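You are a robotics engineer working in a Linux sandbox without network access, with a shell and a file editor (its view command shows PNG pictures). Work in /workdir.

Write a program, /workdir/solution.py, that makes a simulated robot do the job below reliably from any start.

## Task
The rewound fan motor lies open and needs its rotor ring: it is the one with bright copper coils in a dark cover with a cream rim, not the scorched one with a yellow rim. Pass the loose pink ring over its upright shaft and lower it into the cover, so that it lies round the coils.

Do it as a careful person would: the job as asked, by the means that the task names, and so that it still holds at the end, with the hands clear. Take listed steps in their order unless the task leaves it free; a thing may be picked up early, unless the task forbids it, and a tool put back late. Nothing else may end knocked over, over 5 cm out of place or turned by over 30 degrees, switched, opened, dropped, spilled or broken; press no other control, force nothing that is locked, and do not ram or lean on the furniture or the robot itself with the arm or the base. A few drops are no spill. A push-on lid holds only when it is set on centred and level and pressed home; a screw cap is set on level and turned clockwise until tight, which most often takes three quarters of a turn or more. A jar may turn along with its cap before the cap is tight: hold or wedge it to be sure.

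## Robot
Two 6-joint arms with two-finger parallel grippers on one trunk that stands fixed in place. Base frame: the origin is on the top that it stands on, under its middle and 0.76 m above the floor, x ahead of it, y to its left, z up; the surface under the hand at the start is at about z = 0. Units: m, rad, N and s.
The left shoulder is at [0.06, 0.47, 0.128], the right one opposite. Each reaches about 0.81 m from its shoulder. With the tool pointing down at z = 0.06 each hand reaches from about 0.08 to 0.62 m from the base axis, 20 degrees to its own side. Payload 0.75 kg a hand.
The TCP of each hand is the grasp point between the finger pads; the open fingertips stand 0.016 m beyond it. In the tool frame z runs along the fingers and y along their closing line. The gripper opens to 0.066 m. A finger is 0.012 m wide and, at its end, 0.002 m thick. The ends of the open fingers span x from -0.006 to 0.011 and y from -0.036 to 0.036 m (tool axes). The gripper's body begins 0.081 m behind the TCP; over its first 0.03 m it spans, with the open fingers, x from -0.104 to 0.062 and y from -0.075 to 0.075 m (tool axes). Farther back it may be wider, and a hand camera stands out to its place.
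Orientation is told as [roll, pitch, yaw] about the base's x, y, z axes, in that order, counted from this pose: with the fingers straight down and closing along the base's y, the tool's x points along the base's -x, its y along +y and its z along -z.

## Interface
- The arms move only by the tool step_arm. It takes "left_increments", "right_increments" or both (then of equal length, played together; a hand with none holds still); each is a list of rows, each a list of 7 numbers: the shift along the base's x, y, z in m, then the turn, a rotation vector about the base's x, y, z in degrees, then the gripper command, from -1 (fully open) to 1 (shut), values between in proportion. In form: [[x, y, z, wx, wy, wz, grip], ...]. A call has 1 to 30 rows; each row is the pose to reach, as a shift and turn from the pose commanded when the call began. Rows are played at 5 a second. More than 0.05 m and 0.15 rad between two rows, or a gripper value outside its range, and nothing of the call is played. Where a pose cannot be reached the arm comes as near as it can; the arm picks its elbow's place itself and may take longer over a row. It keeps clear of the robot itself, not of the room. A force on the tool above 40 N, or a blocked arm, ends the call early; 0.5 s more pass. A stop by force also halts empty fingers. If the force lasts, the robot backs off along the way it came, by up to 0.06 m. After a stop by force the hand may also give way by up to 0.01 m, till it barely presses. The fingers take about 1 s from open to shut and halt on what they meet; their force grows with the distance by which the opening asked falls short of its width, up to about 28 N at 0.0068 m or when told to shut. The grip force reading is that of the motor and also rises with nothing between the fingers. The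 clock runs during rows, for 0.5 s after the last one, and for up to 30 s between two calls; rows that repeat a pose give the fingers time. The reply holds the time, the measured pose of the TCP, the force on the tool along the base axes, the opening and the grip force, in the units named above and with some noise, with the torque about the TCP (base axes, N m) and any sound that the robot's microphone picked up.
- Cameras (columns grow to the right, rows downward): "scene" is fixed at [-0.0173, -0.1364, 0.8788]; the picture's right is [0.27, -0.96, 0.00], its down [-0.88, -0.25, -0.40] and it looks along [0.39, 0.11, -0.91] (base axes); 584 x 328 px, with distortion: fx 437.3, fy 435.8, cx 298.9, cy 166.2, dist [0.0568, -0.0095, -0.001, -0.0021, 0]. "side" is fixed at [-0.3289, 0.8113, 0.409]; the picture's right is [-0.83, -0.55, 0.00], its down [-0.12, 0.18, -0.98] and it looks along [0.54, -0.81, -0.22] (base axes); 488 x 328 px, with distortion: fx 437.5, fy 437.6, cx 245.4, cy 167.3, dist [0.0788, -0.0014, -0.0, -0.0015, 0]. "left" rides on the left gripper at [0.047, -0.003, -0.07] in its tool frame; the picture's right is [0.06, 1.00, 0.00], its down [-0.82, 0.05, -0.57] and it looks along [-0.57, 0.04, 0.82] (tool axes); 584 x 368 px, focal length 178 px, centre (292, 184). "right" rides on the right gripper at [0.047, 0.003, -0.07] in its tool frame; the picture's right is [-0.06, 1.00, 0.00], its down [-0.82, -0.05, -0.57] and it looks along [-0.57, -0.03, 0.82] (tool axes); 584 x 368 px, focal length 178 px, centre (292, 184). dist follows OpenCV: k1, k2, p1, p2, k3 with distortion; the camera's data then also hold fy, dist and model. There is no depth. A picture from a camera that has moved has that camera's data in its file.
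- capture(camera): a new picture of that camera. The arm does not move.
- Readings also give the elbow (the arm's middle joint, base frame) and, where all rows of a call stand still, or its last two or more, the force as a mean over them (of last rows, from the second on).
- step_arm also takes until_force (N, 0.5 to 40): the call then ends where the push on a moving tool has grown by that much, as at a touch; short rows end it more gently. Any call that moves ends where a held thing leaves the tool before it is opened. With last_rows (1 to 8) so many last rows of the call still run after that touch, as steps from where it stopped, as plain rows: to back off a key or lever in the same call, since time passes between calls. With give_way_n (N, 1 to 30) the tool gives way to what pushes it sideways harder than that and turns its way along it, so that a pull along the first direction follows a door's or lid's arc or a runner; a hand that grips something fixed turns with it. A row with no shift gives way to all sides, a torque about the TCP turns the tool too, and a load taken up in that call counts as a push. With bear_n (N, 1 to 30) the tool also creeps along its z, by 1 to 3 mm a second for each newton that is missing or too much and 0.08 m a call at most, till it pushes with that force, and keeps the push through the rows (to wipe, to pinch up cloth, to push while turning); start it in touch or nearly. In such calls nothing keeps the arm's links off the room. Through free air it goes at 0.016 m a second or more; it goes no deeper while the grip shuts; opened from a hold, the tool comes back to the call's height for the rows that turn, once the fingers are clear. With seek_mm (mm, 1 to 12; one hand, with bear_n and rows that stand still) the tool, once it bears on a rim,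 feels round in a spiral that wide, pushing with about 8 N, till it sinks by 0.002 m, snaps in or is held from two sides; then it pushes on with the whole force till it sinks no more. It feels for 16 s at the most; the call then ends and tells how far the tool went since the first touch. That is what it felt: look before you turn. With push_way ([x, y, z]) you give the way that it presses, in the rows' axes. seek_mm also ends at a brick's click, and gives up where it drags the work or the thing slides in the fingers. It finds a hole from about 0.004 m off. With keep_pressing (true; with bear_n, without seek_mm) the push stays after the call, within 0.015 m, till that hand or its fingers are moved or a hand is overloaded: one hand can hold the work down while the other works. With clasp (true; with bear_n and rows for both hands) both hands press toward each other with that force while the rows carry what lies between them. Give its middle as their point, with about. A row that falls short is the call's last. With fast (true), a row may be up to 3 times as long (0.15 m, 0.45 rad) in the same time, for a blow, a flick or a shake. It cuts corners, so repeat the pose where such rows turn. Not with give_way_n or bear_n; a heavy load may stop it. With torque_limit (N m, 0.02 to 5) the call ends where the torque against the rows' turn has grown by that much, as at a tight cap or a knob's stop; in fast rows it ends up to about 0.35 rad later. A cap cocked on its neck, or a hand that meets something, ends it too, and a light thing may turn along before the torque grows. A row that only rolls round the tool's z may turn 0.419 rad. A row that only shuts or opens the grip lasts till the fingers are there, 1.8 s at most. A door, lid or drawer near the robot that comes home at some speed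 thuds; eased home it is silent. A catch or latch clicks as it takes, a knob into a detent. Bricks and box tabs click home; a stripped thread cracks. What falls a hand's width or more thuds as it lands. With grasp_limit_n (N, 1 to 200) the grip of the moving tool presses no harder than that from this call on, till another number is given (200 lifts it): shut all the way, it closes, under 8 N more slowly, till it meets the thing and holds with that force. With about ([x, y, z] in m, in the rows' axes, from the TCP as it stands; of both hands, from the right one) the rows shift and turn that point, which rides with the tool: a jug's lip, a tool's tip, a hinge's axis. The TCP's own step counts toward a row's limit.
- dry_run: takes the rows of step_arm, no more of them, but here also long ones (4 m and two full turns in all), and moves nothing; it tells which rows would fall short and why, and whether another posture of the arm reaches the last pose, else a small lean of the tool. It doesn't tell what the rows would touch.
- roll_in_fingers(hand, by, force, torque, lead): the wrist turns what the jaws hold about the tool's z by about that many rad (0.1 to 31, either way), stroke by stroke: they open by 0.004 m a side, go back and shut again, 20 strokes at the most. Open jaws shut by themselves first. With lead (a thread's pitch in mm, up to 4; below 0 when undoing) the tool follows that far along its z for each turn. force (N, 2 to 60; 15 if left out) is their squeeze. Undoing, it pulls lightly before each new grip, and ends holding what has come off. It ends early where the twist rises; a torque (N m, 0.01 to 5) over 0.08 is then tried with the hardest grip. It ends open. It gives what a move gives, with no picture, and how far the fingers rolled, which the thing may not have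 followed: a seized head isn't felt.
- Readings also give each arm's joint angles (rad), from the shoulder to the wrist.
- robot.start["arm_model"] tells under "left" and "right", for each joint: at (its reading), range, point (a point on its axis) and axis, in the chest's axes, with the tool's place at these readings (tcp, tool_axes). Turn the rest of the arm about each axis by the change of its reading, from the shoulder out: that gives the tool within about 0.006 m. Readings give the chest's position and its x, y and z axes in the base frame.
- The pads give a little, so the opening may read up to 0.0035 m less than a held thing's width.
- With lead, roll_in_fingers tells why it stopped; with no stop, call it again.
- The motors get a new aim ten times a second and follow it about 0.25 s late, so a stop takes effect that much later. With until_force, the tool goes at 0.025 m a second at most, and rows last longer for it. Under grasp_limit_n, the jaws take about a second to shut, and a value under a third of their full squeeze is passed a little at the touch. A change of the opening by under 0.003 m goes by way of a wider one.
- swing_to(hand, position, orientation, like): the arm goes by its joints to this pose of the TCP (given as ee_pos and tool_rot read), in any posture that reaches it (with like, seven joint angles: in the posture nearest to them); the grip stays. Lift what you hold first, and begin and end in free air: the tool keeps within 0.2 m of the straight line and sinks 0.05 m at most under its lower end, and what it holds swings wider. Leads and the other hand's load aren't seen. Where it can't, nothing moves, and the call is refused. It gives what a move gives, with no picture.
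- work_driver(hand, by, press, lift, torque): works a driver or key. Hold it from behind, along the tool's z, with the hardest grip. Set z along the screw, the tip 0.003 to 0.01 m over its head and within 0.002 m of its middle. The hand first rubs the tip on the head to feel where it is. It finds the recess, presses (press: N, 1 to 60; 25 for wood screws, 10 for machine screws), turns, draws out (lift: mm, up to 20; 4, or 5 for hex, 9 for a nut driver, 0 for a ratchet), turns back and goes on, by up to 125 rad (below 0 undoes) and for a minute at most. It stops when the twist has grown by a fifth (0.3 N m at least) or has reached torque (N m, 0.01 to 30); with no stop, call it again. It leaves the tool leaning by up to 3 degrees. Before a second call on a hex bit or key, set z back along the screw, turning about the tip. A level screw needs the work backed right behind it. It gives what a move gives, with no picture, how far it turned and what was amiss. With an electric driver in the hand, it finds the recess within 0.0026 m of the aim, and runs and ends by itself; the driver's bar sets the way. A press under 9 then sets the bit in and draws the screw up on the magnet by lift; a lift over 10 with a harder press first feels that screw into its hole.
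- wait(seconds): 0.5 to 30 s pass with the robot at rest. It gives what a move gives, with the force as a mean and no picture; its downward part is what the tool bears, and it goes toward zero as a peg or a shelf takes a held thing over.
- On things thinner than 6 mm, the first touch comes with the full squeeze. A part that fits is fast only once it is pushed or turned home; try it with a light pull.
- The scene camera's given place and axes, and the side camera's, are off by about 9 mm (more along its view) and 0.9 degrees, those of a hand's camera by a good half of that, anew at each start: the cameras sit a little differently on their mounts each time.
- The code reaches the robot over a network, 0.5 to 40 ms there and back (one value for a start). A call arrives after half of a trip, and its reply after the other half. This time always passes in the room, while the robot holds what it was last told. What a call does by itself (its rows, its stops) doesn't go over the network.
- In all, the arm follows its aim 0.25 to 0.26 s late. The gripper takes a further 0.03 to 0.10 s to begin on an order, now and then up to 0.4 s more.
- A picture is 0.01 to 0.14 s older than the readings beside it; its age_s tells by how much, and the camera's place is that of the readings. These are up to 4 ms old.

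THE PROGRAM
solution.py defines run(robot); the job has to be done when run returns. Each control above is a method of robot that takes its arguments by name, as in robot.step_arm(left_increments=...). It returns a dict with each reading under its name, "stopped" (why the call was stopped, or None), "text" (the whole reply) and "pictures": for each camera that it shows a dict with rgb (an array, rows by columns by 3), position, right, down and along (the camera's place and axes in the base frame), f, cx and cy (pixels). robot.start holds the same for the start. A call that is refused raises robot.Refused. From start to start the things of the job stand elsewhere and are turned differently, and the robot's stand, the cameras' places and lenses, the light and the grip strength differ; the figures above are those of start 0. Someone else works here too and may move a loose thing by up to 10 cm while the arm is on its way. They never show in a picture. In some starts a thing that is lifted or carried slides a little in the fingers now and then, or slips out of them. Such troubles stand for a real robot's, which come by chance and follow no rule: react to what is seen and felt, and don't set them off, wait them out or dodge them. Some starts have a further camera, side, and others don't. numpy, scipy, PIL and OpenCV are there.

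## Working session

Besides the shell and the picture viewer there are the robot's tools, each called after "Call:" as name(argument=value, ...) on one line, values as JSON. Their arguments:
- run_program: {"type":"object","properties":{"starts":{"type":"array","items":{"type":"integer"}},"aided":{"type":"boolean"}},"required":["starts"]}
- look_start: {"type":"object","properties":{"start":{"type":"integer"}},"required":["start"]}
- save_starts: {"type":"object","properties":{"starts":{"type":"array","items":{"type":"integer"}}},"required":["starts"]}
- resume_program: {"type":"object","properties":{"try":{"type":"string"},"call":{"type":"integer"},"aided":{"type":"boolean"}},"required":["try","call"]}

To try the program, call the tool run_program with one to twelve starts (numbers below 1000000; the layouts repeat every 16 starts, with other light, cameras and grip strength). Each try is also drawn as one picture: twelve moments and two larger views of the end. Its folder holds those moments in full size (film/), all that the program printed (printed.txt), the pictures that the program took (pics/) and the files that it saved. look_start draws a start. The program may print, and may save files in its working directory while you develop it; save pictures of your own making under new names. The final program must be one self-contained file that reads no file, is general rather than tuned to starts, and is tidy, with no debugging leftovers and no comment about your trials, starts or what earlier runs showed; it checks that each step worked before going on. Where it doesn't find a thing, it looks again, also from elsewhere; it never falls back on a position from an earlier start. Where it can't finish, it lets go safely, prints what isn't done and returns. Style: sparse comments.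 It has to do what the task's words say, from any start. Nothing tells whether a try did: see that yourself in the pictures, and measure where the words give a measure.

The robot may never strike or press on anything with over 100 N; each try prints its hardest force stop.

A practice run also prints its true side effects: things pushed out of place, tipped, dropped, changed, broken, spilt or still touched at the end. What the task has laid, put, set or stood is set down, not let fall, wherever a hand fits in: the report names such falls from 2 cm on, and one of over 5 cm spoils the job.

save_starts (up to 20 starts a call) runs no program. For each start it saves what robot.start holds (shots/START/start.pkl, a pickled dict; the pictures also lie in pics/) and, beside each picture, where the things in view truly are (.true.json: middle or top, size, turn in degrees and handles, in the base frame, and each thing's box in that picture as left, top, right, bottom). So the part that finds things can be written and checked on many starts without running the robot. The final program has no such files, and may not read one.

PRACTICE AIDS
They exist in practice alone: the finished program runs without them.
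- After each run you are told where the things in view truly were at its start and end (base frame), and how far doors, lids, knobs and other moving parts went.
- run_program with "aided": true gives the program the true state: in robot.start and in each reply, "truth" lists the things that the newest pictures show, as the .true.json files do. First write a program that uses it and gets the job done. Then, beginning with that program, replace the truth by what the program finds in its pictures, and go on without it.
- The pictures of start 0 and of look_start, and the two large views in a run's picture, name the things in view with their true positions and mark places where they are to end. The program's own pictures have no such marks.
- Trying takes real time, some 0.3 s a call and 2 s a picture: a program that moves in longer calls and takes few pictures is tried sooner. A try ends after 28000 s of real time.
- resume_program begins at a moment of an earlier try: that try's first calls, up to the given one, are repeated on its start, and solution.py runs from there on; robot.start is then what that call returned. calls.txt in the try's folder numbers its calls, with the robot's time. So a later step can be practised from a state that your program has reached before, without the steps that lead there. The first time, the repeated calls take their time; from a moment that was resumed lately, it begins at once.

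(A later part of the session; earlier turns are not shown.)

View /workdir/dev/z0.png

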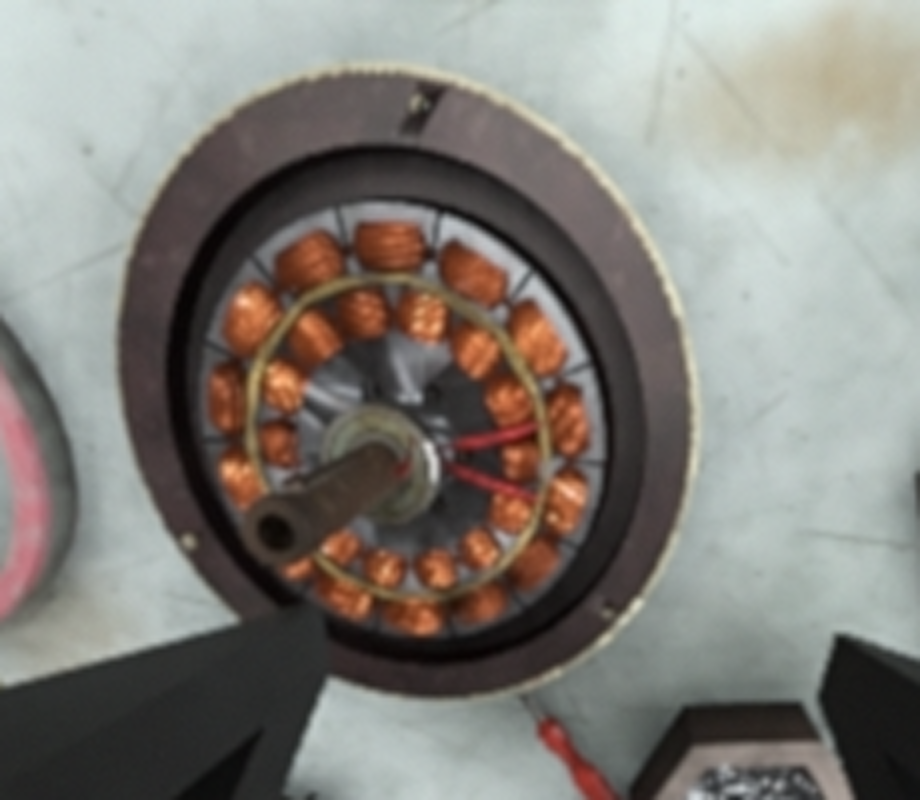

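View /workdir/dev/z1.png

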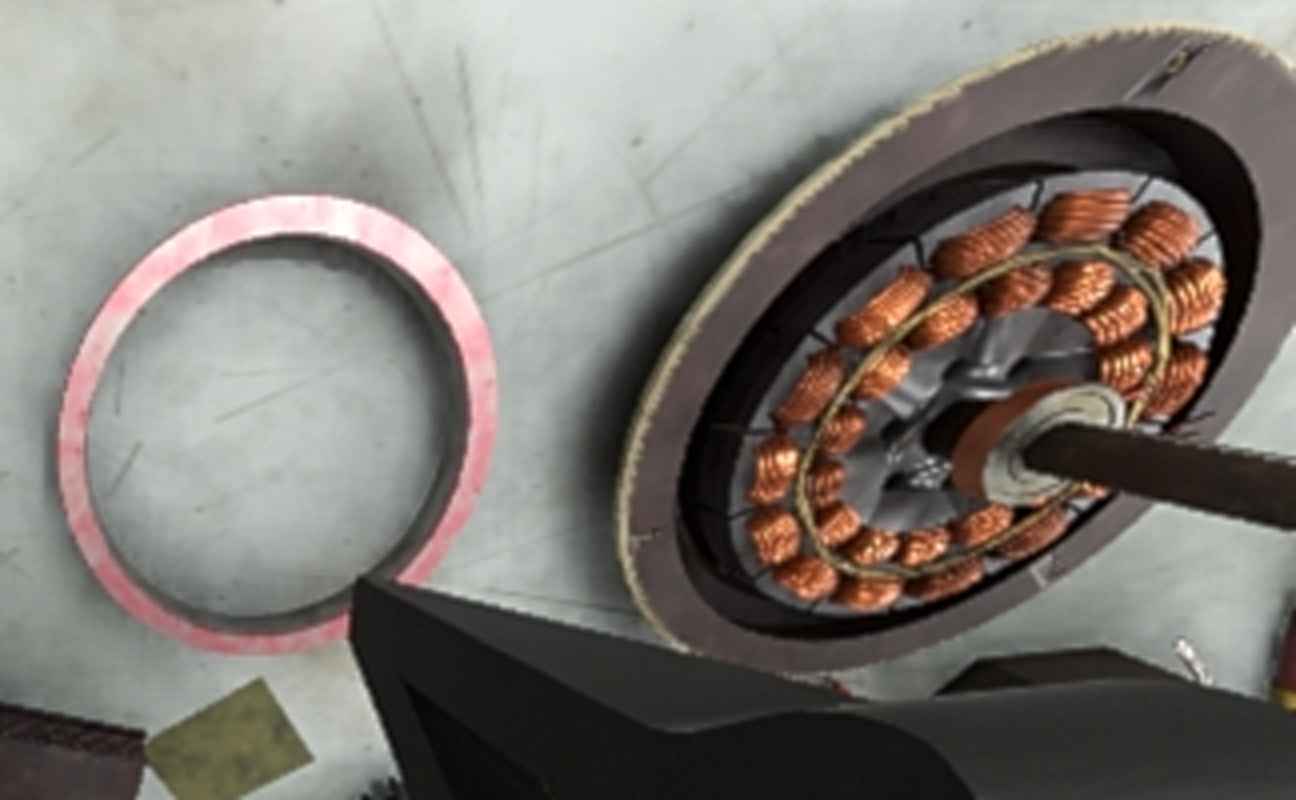

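View /workdir/dev/z2.png

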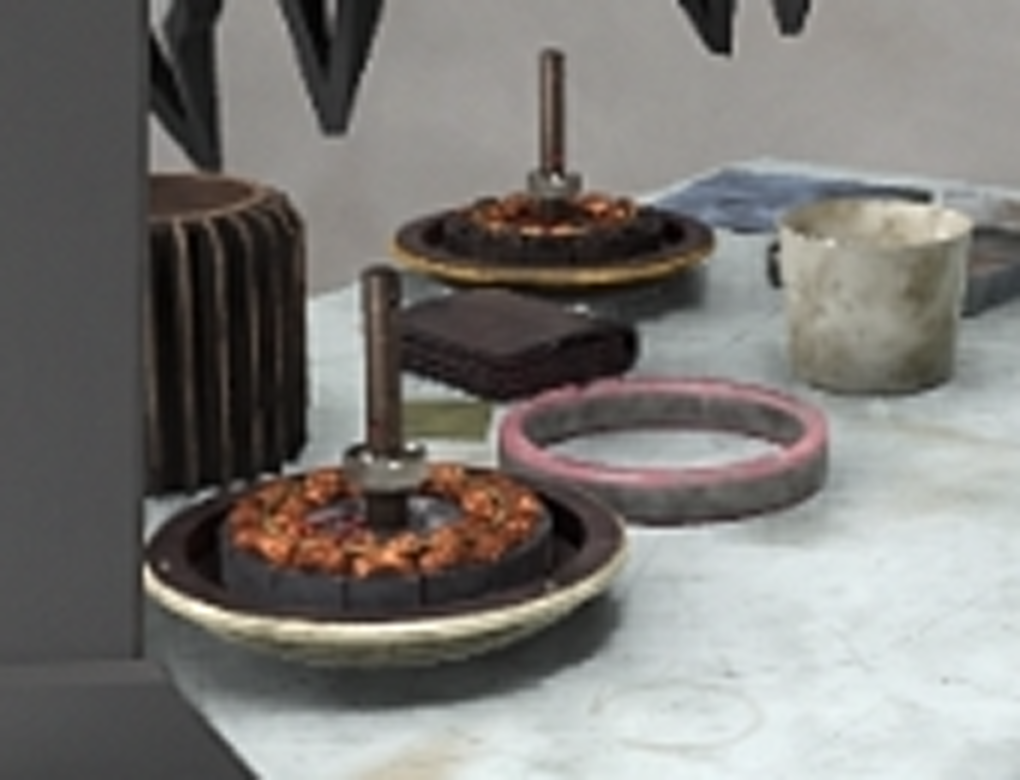

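```bash
cd /workdir; cat > dev/base.py <<'E'
import pickle, time
import numpy as np, cv2
from scipy.spatial.transform import Rotation as Rot
np.set_printoptions(precision=4, suppress=True, linewidth=200)
R0 = np.diag([-1.0, 1.0, -1.0])
def rot_of(rpy): return Rot.from_euler('xyz', rpy).as_matrix() @ R0
def rpy_of(R): return Rot.from_matrix(R @ R0).as_euler('xyz')
LOG = []
class Bot:
    def __init__(s, robot):
        s.r = robot; s.last = robot.start; s.grip = {'left': -1.0, 'right': -1.0}; s.truth = {}
        s.note(robot.start, 'start')
    def note(s, rep, tag=''):
        if 'left_ee_pos' in rep: s.last = rep
        for t in rep.get('truth') or []:
            if isinstance(t, dict): s.truth[t['name']] = t
        LOG.append((tag, {k: v for k, v in rep.items()}))
        return rep
    def pose(s, h): return np.array(s.last[h + '_ee_pos']), rot_of(s.last[h + '_tool_rot'])
    def rel(s, h, d, w=(0, 0, 0), step=0.035, hold=0, grip=None, tag='', **kw):
        d = np.array(d, float); w = np.array(w, float)
        if grip is not None: s.grip[h] = grip
        n = int(max(1, np.ceil(np.linalg.norm(d) / step), np.ceil(np.linalg.norm(w) / 0.12)))
        rows = [[*(d * k / n), *np.degrees(w * k / n), s.grip[h]] for k in range(1, n + 1)]
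        rows += [rows[-1]] * hold
        rows = [[float(x) for x in r] for r in rows]
        return s.note(s.r.step_arm(**{h + '_increments': rows}, **kw), tag)
    def goto(s, h, p, R, it=1, **kw):
        for _ in range(it):
            p0, R1 = s.pose(h)
            rep = s.rel(h, np.array(p) - p0, Rot.from_matrix(R @ R1.T).as_rotvec(), **kw)
        return rep
    def show(s, h, tag=''):
        l = s.last
        print(tag, h, 't', l['clock'], 'p', l[h + '_ee_pos'], 'r', np.degrees(l[h + '_tool_rot']).round(1), 'F', l[h + '_ft_force'], 'T', l[h + '_wrist_torque'], 'o', l[h + '_opening'], l[h + '_finger_force'], l['stopped'])
    def cap(s, c, tag=''):
        return s.note(s.r.capture(camera=c), tag or 'cap ' + c)
    def T(s, n='old fan rotor ring'):
        return s.truth[n]
def save():
    pickle.dump(LOG, open('log.pkl', 'wb'))
CAM_P = np.array([0.047, 0, -0.07])
def look_pose(eye, target, ):
    """tool pose with the camera at eye looking at target"""
    a = np.array(target, float) - eye
    yaw = np.arctan2(a[1], a[0]); dep = np.arctan2(np.hypot(a[0], a[1]), -a[2])
    R = rot_of([0, -(dep - np.radians(34.7)), yaw])
    return np.array(eye) - R @ CAM_P, R
E
cat > dev/e1.py <<'E'
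def run(robot):
    b = Bot(robot)
    try:
        print(robot.start.keys()); print(type(robot.start['truth']), str(robot.start['truth'])[:400])
        ring = np.array(b.T()['centre']); mot = np.array(b.T('rewound fan stator')['centre']); mot[2] = 0.04
        g = ring + [0, -0.075, 0]; 
        rep = b.goto('right', [g[0], g[1], 0.14], rot_of([0, 0, 0]))
        print(rep.keys(), rep['pictures'].keys()); print(rep['text'])
        b.show('right')
        b.goto('right', [g[0], g[1], 0.14], rot_of([0, 0, 0])); b.show('right')
        rep = b.cap('right'); print(rep.keys()); print(rep['text'])
        for eye in ([-0.06, 0.02, 0.24], [-0.12, 0.06, 0.2], [-0.10, 0.12, 0.14], [-0.14, 0.14, 0.09]):
            p, R = look_pose(mot + eye, mot)
            p0, R1 = b.pose('left')
            print(p, np.degrees(rpy_of(R)))
            if eye[2] < 0.15: R = rot_of([0, 0, rpy_of(R)[2]]); p = mot + eye - R @ CAM_P
            b.goto('left', p, R); b.show('left'); b.cap('left'); 
        b.cap('scene'); b.cap('side')
        b.goto('right', [g[0], g[1], 0.05], rot_of([0, 0, 0]), it=2); b.show('right'); b.cap('right')
        b.goto('right', [g[0], g[1], 0.028], rot_of([0, 0, 0]), it=2); b.show('right'); b.cap('right')
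        b.rel('right', [0, 0, 0], grip=1, hold=3); b.show('right'); b.cap('right'); print(b.T())
        for k in range(4):
            b.rel('right', [0, 0, 0.03], step=0.01); b.show('right'); b.cap('right'); b.cap('left'); print(b.T())
        b.cap('side'); b.cap('scene')
        b.note(robot.wait(seconds=5)); b.show('right'); b.cap('right'); print(b.T())
    finally:
        save()
E
cat dev/base.py dev/e1.py > solution.py
```

```text
(no output)
```

Call:
run_program(starts=[0], aided=true)

```text
start 0: the program ran to its end; ended at 24 s after 37 calls; force stops 0; side effects: fan rotor is still touched; picture: runs/002_start0/film.png
truly, at the start (base frame, m): old fan rotor ring middle [0.351, -0.204, 0.012], turned 89.0 degrees; rewound fan bottom cover middle [0.34, 0.02, 0.018], turned 90.0 degrees; rewound fan stator middle [0.34, 0.02, 0.077], turned 90.0 degrees; plastic tub middle [0.35, -0.41, 0.043], turned 90.0 degrees; thin screwdriver middle [0.471, 0.076, 0.006], turned -143.0 degrees; hexagonal pot middle [0.493, 0.165, 0.02], turned 96.0 degrees; slot insulating paper middle [0.5, -0.212, 0.0]; grey fan top cover middle [0.308, 0.322, 0.073], turned 130.0 degrees; combination pliers handle middle [0.42, 0.257, 0.007], turned to 0.0 degrees (shut 0.0, open 32.0); leather wallet middle [0.528, -0.312, 0.014], turned 76.0 degrees; combination pliers middle [0.401, 0.264, 0.007], turned -144.0 degrees; grey fan stator middle [0.308, 0.322, 0.093], turned 130.0 degrees; grey fan bottom cover middle [0.308, 0.322, 0.034], turned 130.0 degrees; short screwdriver middle [0.474, 0.252, 0.01], turned -128.0 degrees; finned motor housing middle [0.592, -0.085, 0.067], turned 90.0 degrees; notebook middle [0.34, 0.359, 0.008], turned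 50.0 degrees
truly, at the end (base frame, m): old fan rotor ring middle [0.343, -0.209, 0.109], turned 93.0 degrees; rewound fan bottom cover middle [0.34, 0.02, 0.018], turned 90.0 degrees; plastic tub middle [0.35, -0.41, 0.043], turned 90.0 degrees; rewound fan stator middle [0.34, 0.02, 0.077], turned 90.0 degrees; grey fan top cover middle [0.308, 0.322, 0.073], turned 130.0 degrees; slot insulating paper middle [0.5, -0.212, 0.0]; grey fan stator middle [0.308, 0.322, 0.093], turned 130.0 degrees; grey fan bottom cover middle [0.308, 0.322, 0.034], turned 130.0 degrees; leather wallet middle [0.528, -0.312, 0.014], turned 76.0 degrees; combination pliers handle middle [0.42, 0.257, 0.007], turned to 0.0 degrees (shut 0.0, open 32.0); combination pliers middle [0.401, 0.264, 0.007], turned -144.0 degrees; notebook middle [0.34, 0.359, 0.008], turned 50.0 degrees; hexagonal pot middle [0.493, 0.165, 0.02], turned 96.0 degrees; thin screwdriver middle [0.471, 0.076, 0.006], turned -143.0 degrees; short screwdriver middle [0.474, 0.252, 0.01], turned -128.0 degrees; finned motor housing middle [0.592, -0.085, 0.067], turned 90.0 degrees
truly, parts that move: combination pliers handle turns from 0 (shut) to 32 (open) degrees: 0 at the start, 0 to 0 on the way, 0 at the end
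.3001, 0.0384, 0.2012] r [ -0.1  19.9 -17.5] F [-9.6, 13.5, -5.3] T [-0.05, -0.16, 0.08] o 0.0661 0.0 None
[0.2611 0.0594 0.1693] [ -0.       0.8455 -26.5651]
 left t 4.7 p [0.2595, 0.0543, 0.1564] r [  0.9   2.9 -27. ] F [8.8, -16.5, 2.7] T [0.16, 0.17, 0.04] o 0.0661 0.0 None
[0.2797 0.0924 0.1228] [  0.     -13.4315 -50.1944]
 left t 6.3 p [0.2676, 0.1056, 0.1154] r [ -1.1  -0.4 -50.6] F [8.2, -14.0, 0.8] T [0.35, 0.09, 0.02] o 0.0661 0.1 None
[0.2539 0.1061 0.094 ] [  0.     -30.8549 -45.    ]
 left t 7.3 p [0.2353, 0.1278, 0.0638] r [  0.1  -0.1 -45.2] F [6.4, -11.4, -2.1] T [0.17, 0.18, 0.0] o 0.0661 0.1 None
 right t 9.3 p [0.3518, -0.2778, 0.0491] r [ 0.2 -0.1  0. ] F [1.7, 2.1, 6.8] T [-0.16, 0.24, -0.04] o 0.0662 0.1 None
 right t 10.8 p [0.3505, -0.2798, 0.0262] r [-0.1  0.3  0.2] F [-1.4, 1.1, 5.1] T [-0.16, 0.13, 0.07] o 0.0662 0.0 None
 right t 13.1 p [0.3507, -0.2797, 0.0252] r [-0.1  0.4 -0.2] F [-3.9, -1.8, 2.5] T [0.21, -0.21, -0.11] o 0.0113 27.6 None
{'name': 'old fan rotor ring', 'centre': [0.351, -0.207, 0.012], 'size': [0.162, 0.162, 0.025], 'yaw': 89.0, 'tilt': 0, 'foot_top_z': [0.0, 0.025]}
 right t 14.2 p [0.343, -0.2851, 0.037] r [-2.   2.9 -0.1] F [-1.0, -1.0, -15.5] T [-0.18, -0.25, -0.09] o 0.0108 28.0 None
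{'name': 'old fan rotor ring', 'centre': [0.337, -0.213, 0.019], 'size': [0.162, 0.162, 0.025], 'yaw': 93.0, 'tilt': 4, 'foot_top_z': [-0.001, 0.04]}
 right t 15.5 p [0.3456, -0.2836, 0.067] r [-2.   3.   0.1] F [-0.5, 1.2, -14.6] T [-0.15, -0.2, -0.11] o 0.0108 28.2 None
{'name': 'old fan rotor ring', 'centre': [0.339, -0.212, 0.049], 'size': [0.162, 0.162, 0.025], 'yaw': 93.0, 'tilt': 4, 'foot_top_z': [0.028, 0.069]}
 right t 16.7 p [0.3474, -0.2829, 0.0962] r [-2.   3.   0.1] F [0.4, 0.4, -15.8] T [-0.16, -0.25, -0.09] o 0.0108 27.8 None
{'name': 'old fan rotor ring', 'centre': [0.34, -0.211, 0.078], 'size': [0.162, 0.162, 0.025], 'yaw': 93.0, 'tilt': 5, 'foot_top_z': [0.057, 0.099]}
 right t 18.0 p [0.3491, -0.2816, 0.1244] r [-2.   3.   0.1] F [0.1, -0.6, -14.6] T [-0.16, -0.26, -0.01] o 0.0108 28.0 None
{'name': 'old fan rotor ring', 'centre': [0.342, -0.21, 0.106], 'size': [0.162, 0.162, 0.025], 'yaw': 93.0, 'tilt': 5, 'foot_top_z': [0.085, 0.127]}
 right t 23.7 p [0.3503, -0.2809, 0.1273] r [-1.9  2.7  0.1] F [2.3, 1.1, -11.5] T [-0.21, -0.19, 0.02] o 0.0108 28.5 None
{'name': 'old fan rotor ring', 'centre': [0.343, -0.209, 0.109], 'size': [0.162, 0.162, 0.025], 'yaw': 93.0, 'tilt': 4, 'foot_top_z': [0.089, 0.129]}
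```

```bash
cd /workdir; ls runs/002_start0 runs/002_start0/pics runs/002_start0/film | head -120; head -c 4500 runs/002_start0/printed.txt; cat runs/002_start0/calls.txt | cut -c1-150 | head -20
```

```text
runs/002_start0:
calls.txt
film
film.png
log.pkl
pics
printed.txt
solution.py

runs/002_start0/film:
00_0s.png
01_6s.png
02_6s.png
03_7s.png
04_13s.png
05_13s.png
06_18s.png
07_18s.png
08_18s.png
09_24s.png
10_24s.png
11_24s.png

runs/002_start0/pics:
000_left.json
000_left.png
000_right.json
000_right.png
000_scene.json
000_scene.png
000_side.json
000_side.png
003_right.json
003_right.png
005_left.json
005_left.png
007_left.json
007_left.png
010_left.json
010_left.png
012_left.json
012_left.png
013_scene.json
013_scene.png
014_side.json
014_side.png
017_right.json
017_right.png
020_right.json
020_right.png
023_right.json
023_right.png
025_right.json
025_right.png
026_left.json
026_left.png
028_right.json
028_right.png
029_left.json
029_left.png
031_right.json
031_right.png
032_left.json
032_left.png
034_right.json
034_right.png
035_left.json
035_left.png
036_side.json
036_side.png
038_scene.json
038_scene.png
041_right.json
041_right.png
dict_keys(['stopped', 'text', 'clock', 'left_ee_pos', 'left_tool_rot', 'left_ft_force', 'left_wrist_torque', 'left_opening', 'left_finger_force', 'left_joint angles', 'left_elbow', 'right_ee_pos', 'right_tool_rot', 'right_ft_force', 'right_wrist_torque', 'right_opening', 'right_finger_force', 'right_joint angles', 'right_elbow', 'chest position', 'chest axes', 'truth', 'pictures', 'arm_model'])
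<class 'list'> [{'name': 'old fan rotor ring', 'centre': [0.351, -0.204, 0.012], 'size': [0.162, 0.162, 0.025], 'yaw': 89.0, 'tilt': 0, 'foot_top_z': [0.0, 0.025]}, {'name': 'rewound fan bottom cover', 'centre': [0.34, 0.02, 0.018], 'size': [0.2, 0.2, 0.036], 'yaw': 90.0, 'tilt': 0, 'foot_top_z': [0.0, 0.036]}, {'name': 'rewound fan stator', 'centre': [0.34, 0.02, 0.077], 'size': [0.135, 0.135, 0.145], 'yaw': 90
dict_keys(['stopped', 'text', 'clock', 'left_ee_pos', 'left_tool_rot', 'left_ft_force', 'left_wrist_torque', 'left_opening', 'left_finger_force', 'left_joint angles', 'left_elbow', 'right_ee_pos', 'right_tool_rot', 'right_ft_force', 'right_wrist_torque', 'right_opening', 'right_finger_force', 'right_joint angles', 'right_elbow', "right joints allow a turn about the tool's z of", 'chest position', 'chest axes', 'truth', 'pictures']) dict_keys([])
clock: 1.2
left_ee_pos: [0.3447, 0.0832, 0.2189]
left_tool_rot: [0.012, 0.007, -0.002]
left_ft_force: [7.9, -10.5, 6.5]
left_wrist_torque: [0.28, 0.18, 0.01]
left_opening: 0.0661
left_finger_force: 0.1
left_joint angles: [0.937, 0.463, 0.0, 0.944, -0.002, 1.749, 0.935]
left_elbow: [0.1703, 0.3205, 0.372]
right_ee_pos: [0.3485, -0.2788, 0.1446]
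right_tool_rot: [0.007, -0.011, 0.002]
right_ft_force: [0.6, 1.6, 5.2]
right_wrist_torque: [-0.2, 0.17, -0.01]
right_opening: 0.0662
right_finger_force: 0.1
right_joint angles: [0.585, -0.014, 0.0, 1.869, 0.002, 1.272, 0.583]
right_elbow: [0.1056, -0.44, 0.4324]
right joints allow a turn about the tool's z of: [2.443, -3.491]
chest position: [0.0002, -0.0001, 0.1281]
chest axes: [[1.0, 0.0, 0.0], [0.0, 1.0, 0.0], [0.0, 0.0, 1.0]]
 right t 1.2 p [0.3485, -0.2788, 0.1446] r [ 0.4 -0.6  0.1] F [0.6, 1.6, 5.2] T [-0.2, 0.17, -0.01] o 0.0662 0.1 None
 right t 1.9 p [0.3492, -0.2801, 0.1367] r [0.  0.3 0.2] F [-5.7, -3.2, 0.6] T [-0.14, 0.04, 0.01] o 0.0662 0.0 None
dict_keys(['stopped', 'text', 'taken', 'truth', 'pictures'])
taken
[0.2993 0.0336 0.1982] [  0.      19.9369 -18.4349]
 left t 3.3 p [0.3001, 0.0384, 0.2012] r [ -0.1  19.9 -17.5] F [-9.6, 13.5, -5.3] T [-0.05, -0.16, 0.08] o 0.0661 0.0 None
[0.2611 0.0594 0.1693] [ -0.       0.8455 -26.5651]
 left t 4.7 p [0.2595, 0.0543, 0.1564] r [  0.9   2.9 -27. ] F [8.8, -16.5, 2.7] T [0.16, 0.17, 0.04] o 0.0661 0.0 None
[0.2797 0.0924 0.1228] [  0.     -13.4315 -50.1944]
 left t 6.3 p [0.2676, 0.1056, 0.1154] r [ -1.1  -0.4 -50.6] F [8.2, -14.0, 0.8] T [0.35, 0.09, 0.02] o 0.0661 0.1 None
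[0.2539 0.1061 0.094 ] [  0.     -30.8549 -45.    ]
 left t 7.3 p [0.2353, 0.1278, 0.0638] r [  0.1  -0.1 -45.2] F [6.4, -11.4, -2.1] T [0.17, 0.18, 0.0] o 0.0661 0.1 None
 right t 9.3 p [0.3518, -0.2778, 0.0491] r [ 0.2 -0.1  0. ] F [1.7, 2.1, 6.8] T [-0.16, 0.24, -0.04] o 0.0662 0.1 None
 right t 10.8 p [0.3505, -0.2798, 0.0262] r [-0.1  0.3  0.2] F [-1.4, 1.1, 5.1] T [-0.16, 0.13, 0.07] o 0.0662 0.0 None
 right t 13.1 p [0.3507, -0.2797, 0.0252] r [-0.1  0.4 -0.2] F [-3.9, -1.8, 2.5] T [0.21, -0.21, -0.11] o 0.0113 27.6 None
{'name': 'old fan rotor ring', 'centre': [0.351, -0.207, 0.012], 'size': [0.162, 0.162, 0.025], 'yaw': 89.0, 'tilt': 0, 'foot_top_z': [0.0, 0.025]}
 right t 14.2 p [0.343, -0.2851, 0.037] r [-2.   2.9 -0.1] F [-1.0, -1.0, -15.5] T [-0.18, -0.25, -0.09] o 0.0108 28.0 None
{'name': 'old fan rotor ring', 'centre': [0.337, -0.213, 0.019], 'size': [0.162, 0.162, 0.025], 'yaw': 93.0, 'tilt': 4, 'foot_top_z': [-0.001, 0.04]}
 right t 15.5 p [0.3456, -0.2836, 0.067] r [-2.   3.   0.1] F [-0.5, 1.2, -14.6] T [-0.15, -0.2, -0.11] o 0.0108 28.2 None
{'name': 'old fan rotor ring', 'centre': [0.339, -0.212, 0.049], 'size': [0.162, 0.162, 0.025], 'yaw': 93.0, 'tilt': 4, 'foot_top_z': [0.028, 0.069]}
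 right t 16.7 p [0.3474, -0.2829, 0.0962] r [-2.   3.   0.1] F [0.4, 0.4, -15.8] T [-0.16, -0.25, -0.09] o 0.0108 27.8 None
{'name': 'old fan rotor ring', 'centre': [0.34, -0.211, 0.078], 'size': [0.162, 0.162, 0.025], 'yaw': 93.0, 'tilt': 5, 'foot_top_z': [0.057, 0.099]}
 right t 18.0 p [0.3491, -0.2816, 0.1244] r [-2.   3.   0.1] F [0.1, -0.6, -14.6] T [-0.16, -0.26, -0.01] o 0.0108 28.0 None
{'name':1 1.2 s step_arm
2 1.9 s step_arm
3 2.0 s capture
4 3.3 s step_arm
5 3.4 s capture
6 4.7 s step_arm
7 4.8 s capture
8 6.3 s step_arm
9 6.3 s capture
10 7.3 s step_arm
11 7.3 s capture
12 7.4 s capture
13 7.4 s capture
14 8.6 s step_arm
15 9.3 s step_arm
16 9.3 s capture
17 10.1 s step_arm
18 10.8 s step_arm
19 10.9 s capture
20 13.1 s step_arm
```

View /workdir/runs/002_start0/film.png

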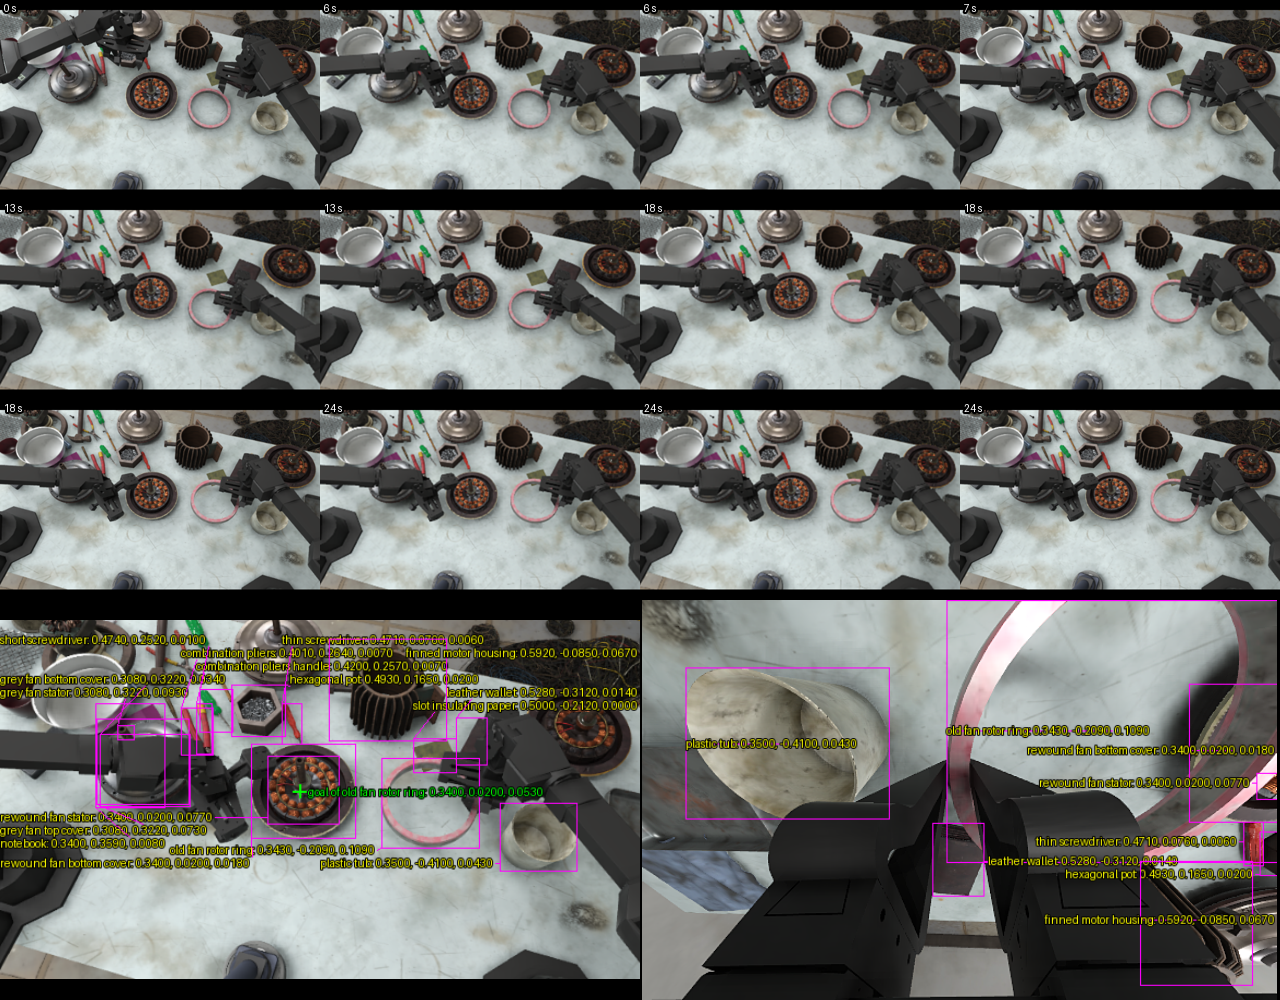

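```bash
cd /workdir; cat > dev/mont.py <<'E'
import sys, cv2, numpy as np
out=sys.argv[1]; cols=int(sys.argv[2]); k=float(sys.argv[3]); ims=[]
for f in sys.argv[4:]:
    im=cv2.imread(f); c=np.zeros((368,584,3),np.uint8)
    if im.shape[0]>368 or im.shape[1]>584:
        q=min(368/im.shape[0],584/im.shape[1]); im=cv2.resize(im,None,fx=q,fy=q,interpolation=cv2.INTER_AREA)
    c[:im.shape[0],:im.shape[1]]=im
    c=cv2.resize(c,None,fx=k,fy=k,interpolation=cv2.INTER_CUBIC if k>1 else cv2.INTER_AREA)
    cv2.putText(c,'/'.join(f.split('/')[-3::2])[-30:],(5,15),0,0.45,(0,255,255),1); ims.append(c)
while len(ims)%cols: ims.append(ims[0]*0)
cv2.imwrite(out,np.vstack([np.hstack(ims[i:i+cols]) for i in range(0,len(ims),cols)]))
E
P=runs/002_start0/pics; python3 dev/mont.py dev/m.png 2 1.2 $P/005_left.png $P/007_left.png $P/010_left.png $P/012_left.png $P/003_right.png $P/017_right.png $P/020_right.png $P/023_right.png; python3 -c "
import cv2
a=cv2.imread('$P/036_side.png'); cv2.imwrite('dev/z0.png',cv2.resize(a[60:280,100:340],None,fx=4,fy=4,interpolation=cv2.INTER_CUBIC))"
```

```text
(no output)
```

View /workdir/dev/m.png

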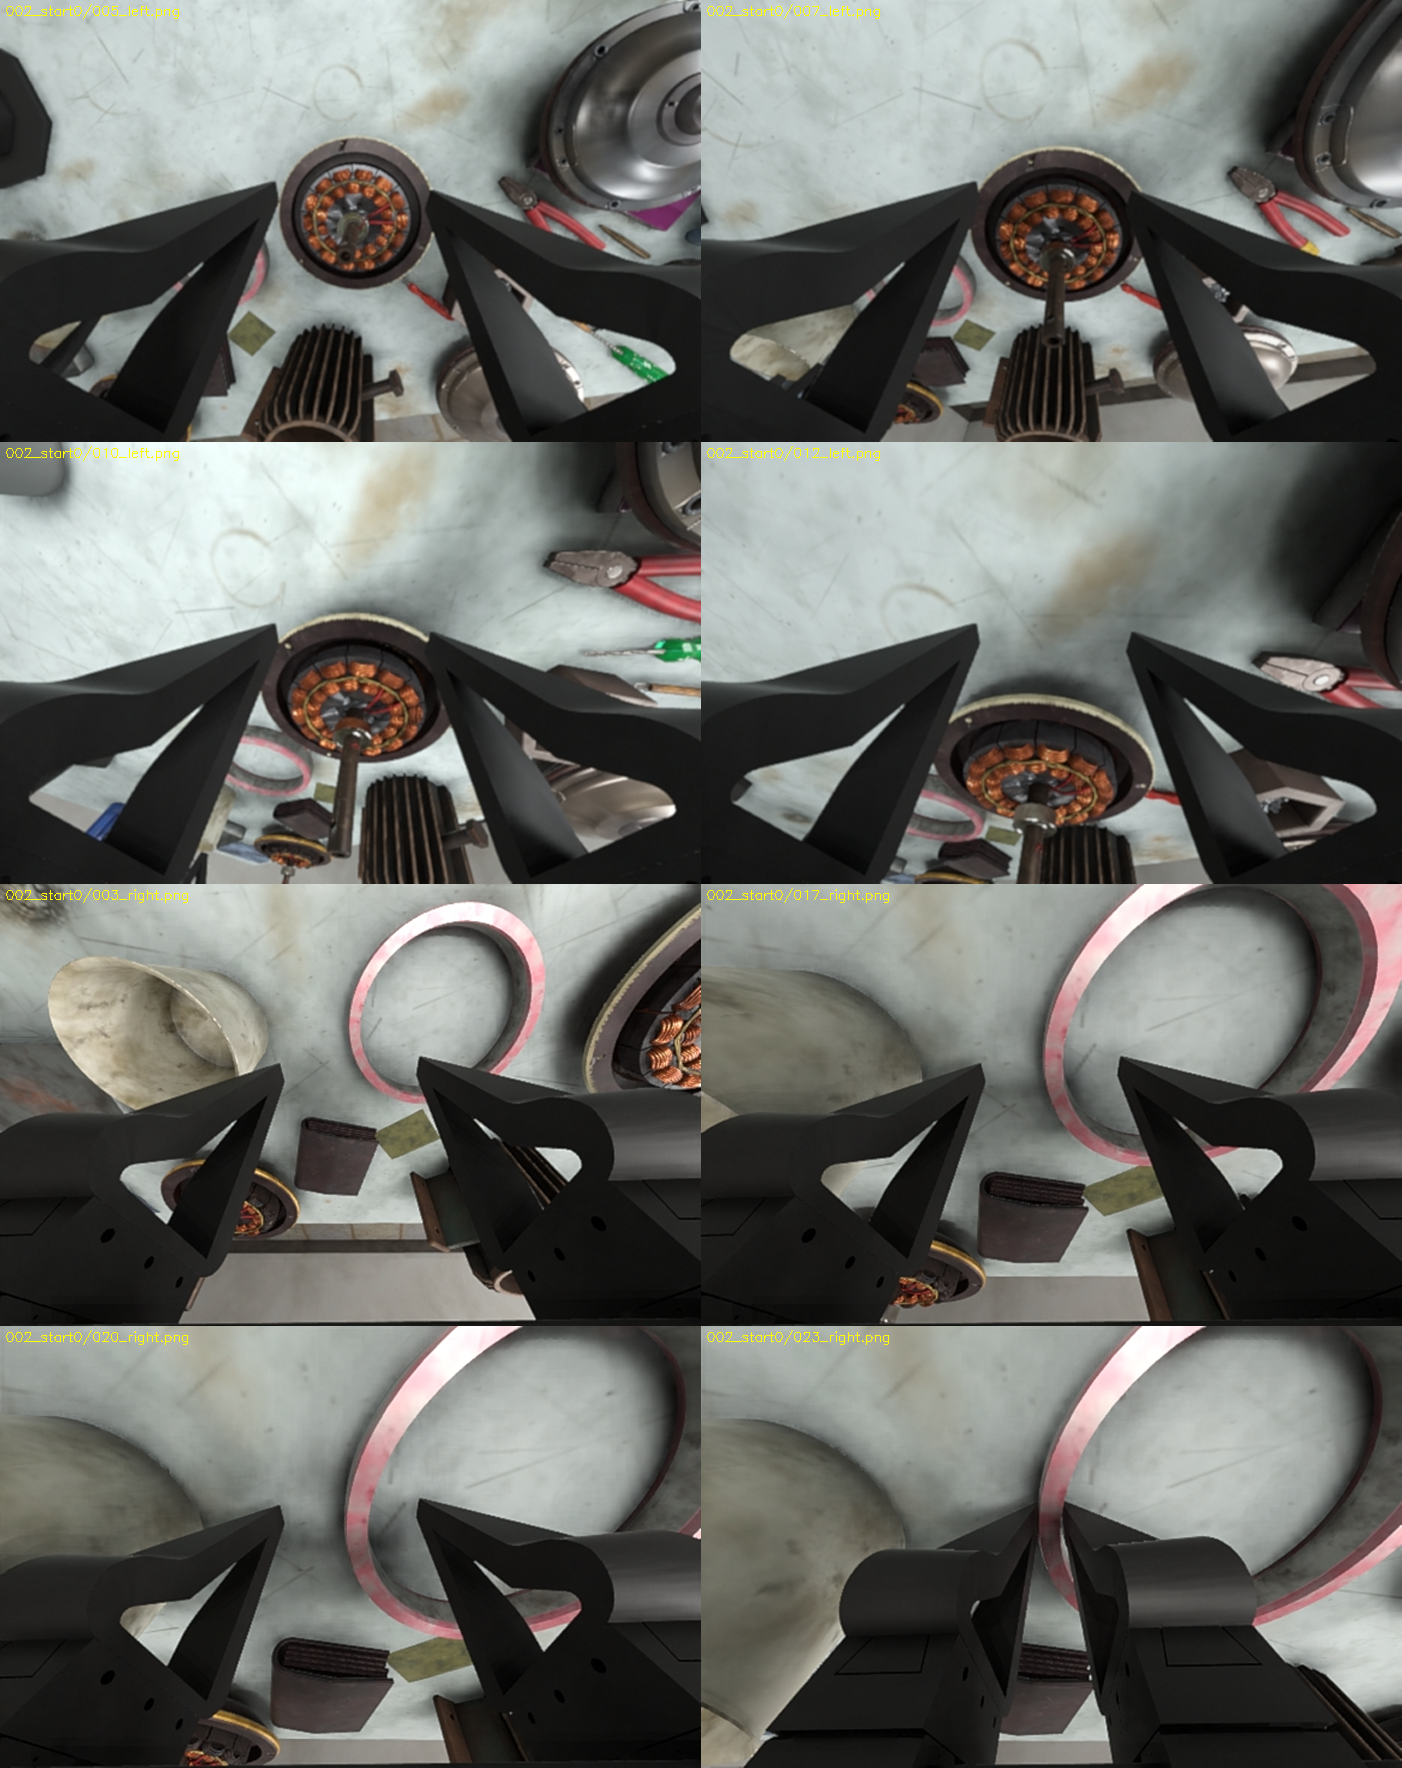

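View /workdir/dev/z0.png

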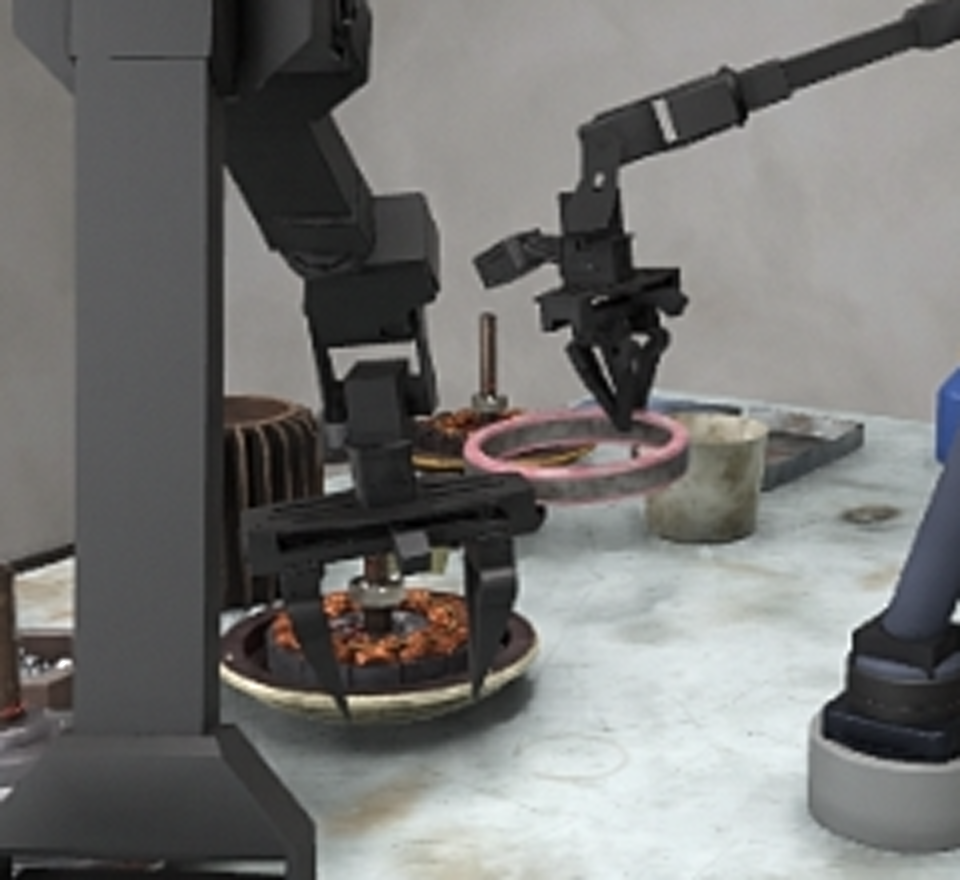

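```bash
cd /workdir; P=runs/002_start0/pics; python3 -c "
import cv2,numpy as np
a=cv2.imread('$P/017_right.png'); b=cv2.imread('$P/003_right.png')
cv2.imwrite('dev/z0.png',np.hstack([cv2.resize(a[0:250,270:584],None,fx=3.2,fy=3.2,interpolation=cv2.INTER_NEAREST),cv2.resize(b[0:200,470:584],None,fx=4,fy=4,interpolation=cv2.INTER_NEAREST)]))
print(a[60,500:584:2]); 
" | tr '\n' ' '
```

```text
[[ 62  64  63]  [ 53  55  54]  [ 42  43  42]  [ 33  35  34]  [ 24  24  25]  [ 15  17  17]  [ 14  15  19]  [ 28  28  41]  [ 29  31  39]  [ 49  52  52]  [ 54  58  58]  [ 59  63  63]  [ 63  67  67]  [ 62  66  65]  [ 58  62  62]  [ 54  58  59]  [ 55  60  60]  [ 57  60  62]  [ 55  61  60]  [ 59  64  64]  [ 61  66  66]  [ 59  63  64]  [ 57  60  61]  [ 57  62  62]  [ 62  67  67]  [ 66  70  77]  [ 83  84 110]  [ 77  75 109]  [ 75  72 104]  [ 79  77 107]  [ 80  79 109]  [ 80  77 112]  [180 176 220]  [192 188 235]  [193 190 234]  [195 193 234]  [200 198 238]  [199 198 238]  [199 198 238]  [198 196 238]  [196 194 240]  [194 190 240]] 
```

View /workdir/dev/z0.png

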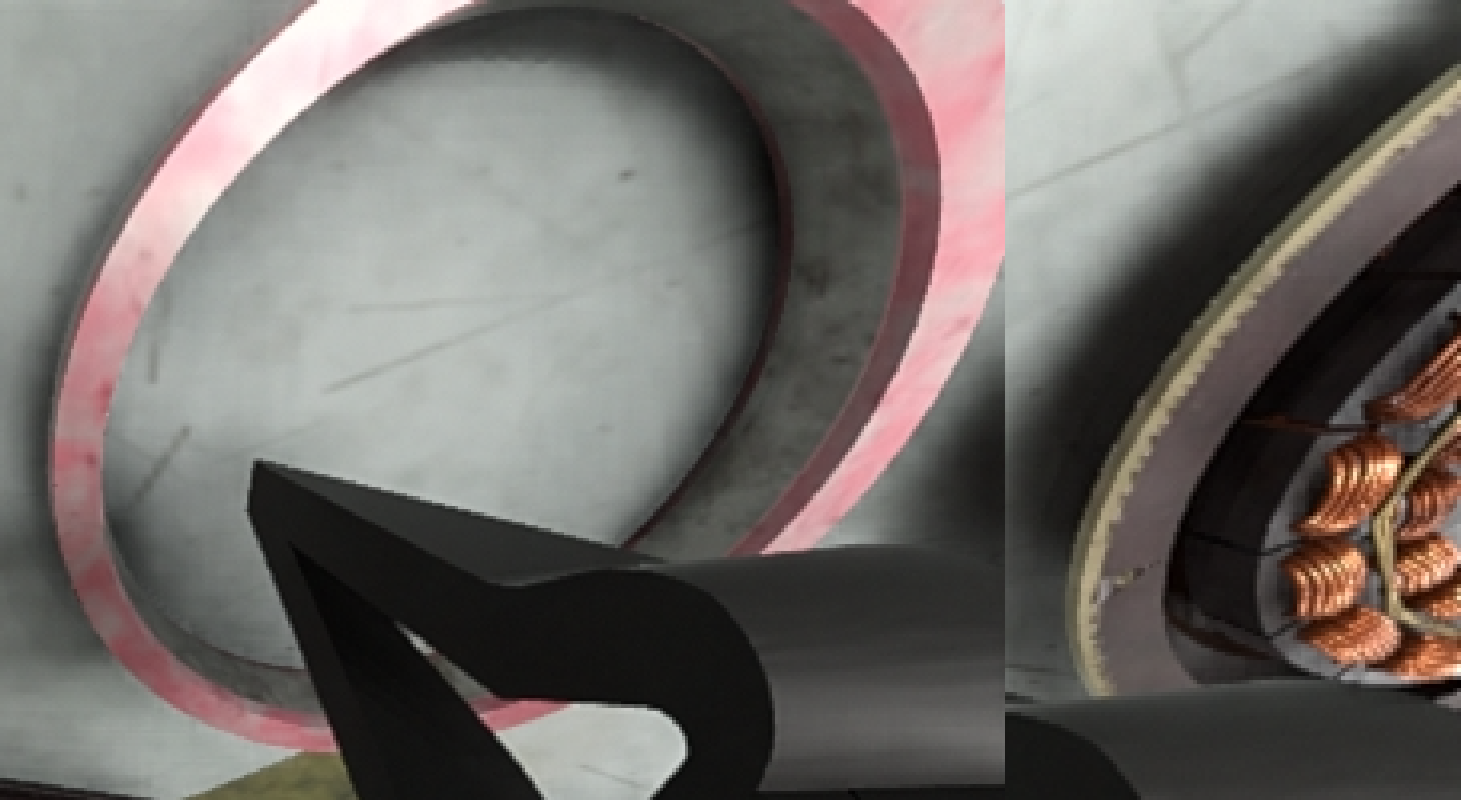

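```bash
cd /workdir; cat > dev/e2.py <<'E'
def run(robot):
    b = Bot(robot)
    try:
        ring = np.array(b.T()['centre']); mot = np.array(b.T('rewound fan stator')['centre']); mot[2] = 0.04
        b.goto('left', [0.25, 0.22, 0.26], rot_of([0, 0, 0]))
        for off, rpy in (([0, -0.075, 0.2], [0, 0, 0]), ([0.02, -0.075, 0.2], [0, 25, 0]), ([0.0, -0.0, 0.16], [0, 25, 0]), ([0, -0.10, 0.14], [0, 20, 0]), ([0, -0.10, 0.09], [0, 20, 0]), ([0, -0.10, 0.09], [0, 0, 0]), ([0, -0.1, 0.055], [0, 0, 0]), ([0.0, -0.1, 0.055], [0, 20, 0]), ([0, -0.12, 0.2], [0, 0, 0])):
            b.goto('right', mot + off, rot_of(np.radians(rpy)), it=2); b.show('right'); b.cap('right')
        g = ring + [0, -0.075, 0]
        b.goto('right', [g[0], g[1], 0.2], rot_of([0, 0, 0]))
        b.goto('right', [g[0], g[1], 0.06], rot_of([0, 0, 0]), it=2)
        b.goto('right', [g[0], g[1], 0.028], rot_of([0, 0, 0]), it=2); b.show('right'); b.cap('right')
        b.rel('right', [0, 0, 0], grip=1, hold=3); b.show('right'); b.cap('right')
        b.rel('right', [0, 0, 0.14]); b.show('right'); b.cap('right')
        for k in range(6):
            b.note(robot.wait(seconds=2), 'wait'); b.show('right', 'wait')
        b.cap('right')
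        for ax, sg in ((2, -1), (0, 1), (0, -1), (1, 1), (1, -1), (2, 1)):
            for k in range(10):
                d = np.zeros(3); d[ax] = 0.002 * sg
                b.rel('right', d, tag=f'step {ax} {sg}'); b.show('right', f'step {ax} {sg}')
                if k in (4, 9): b.cap('right')
    finally:
        save()
E
cat dev/base.py dev/e2.py > solution.py
```

```text
(no output)
```

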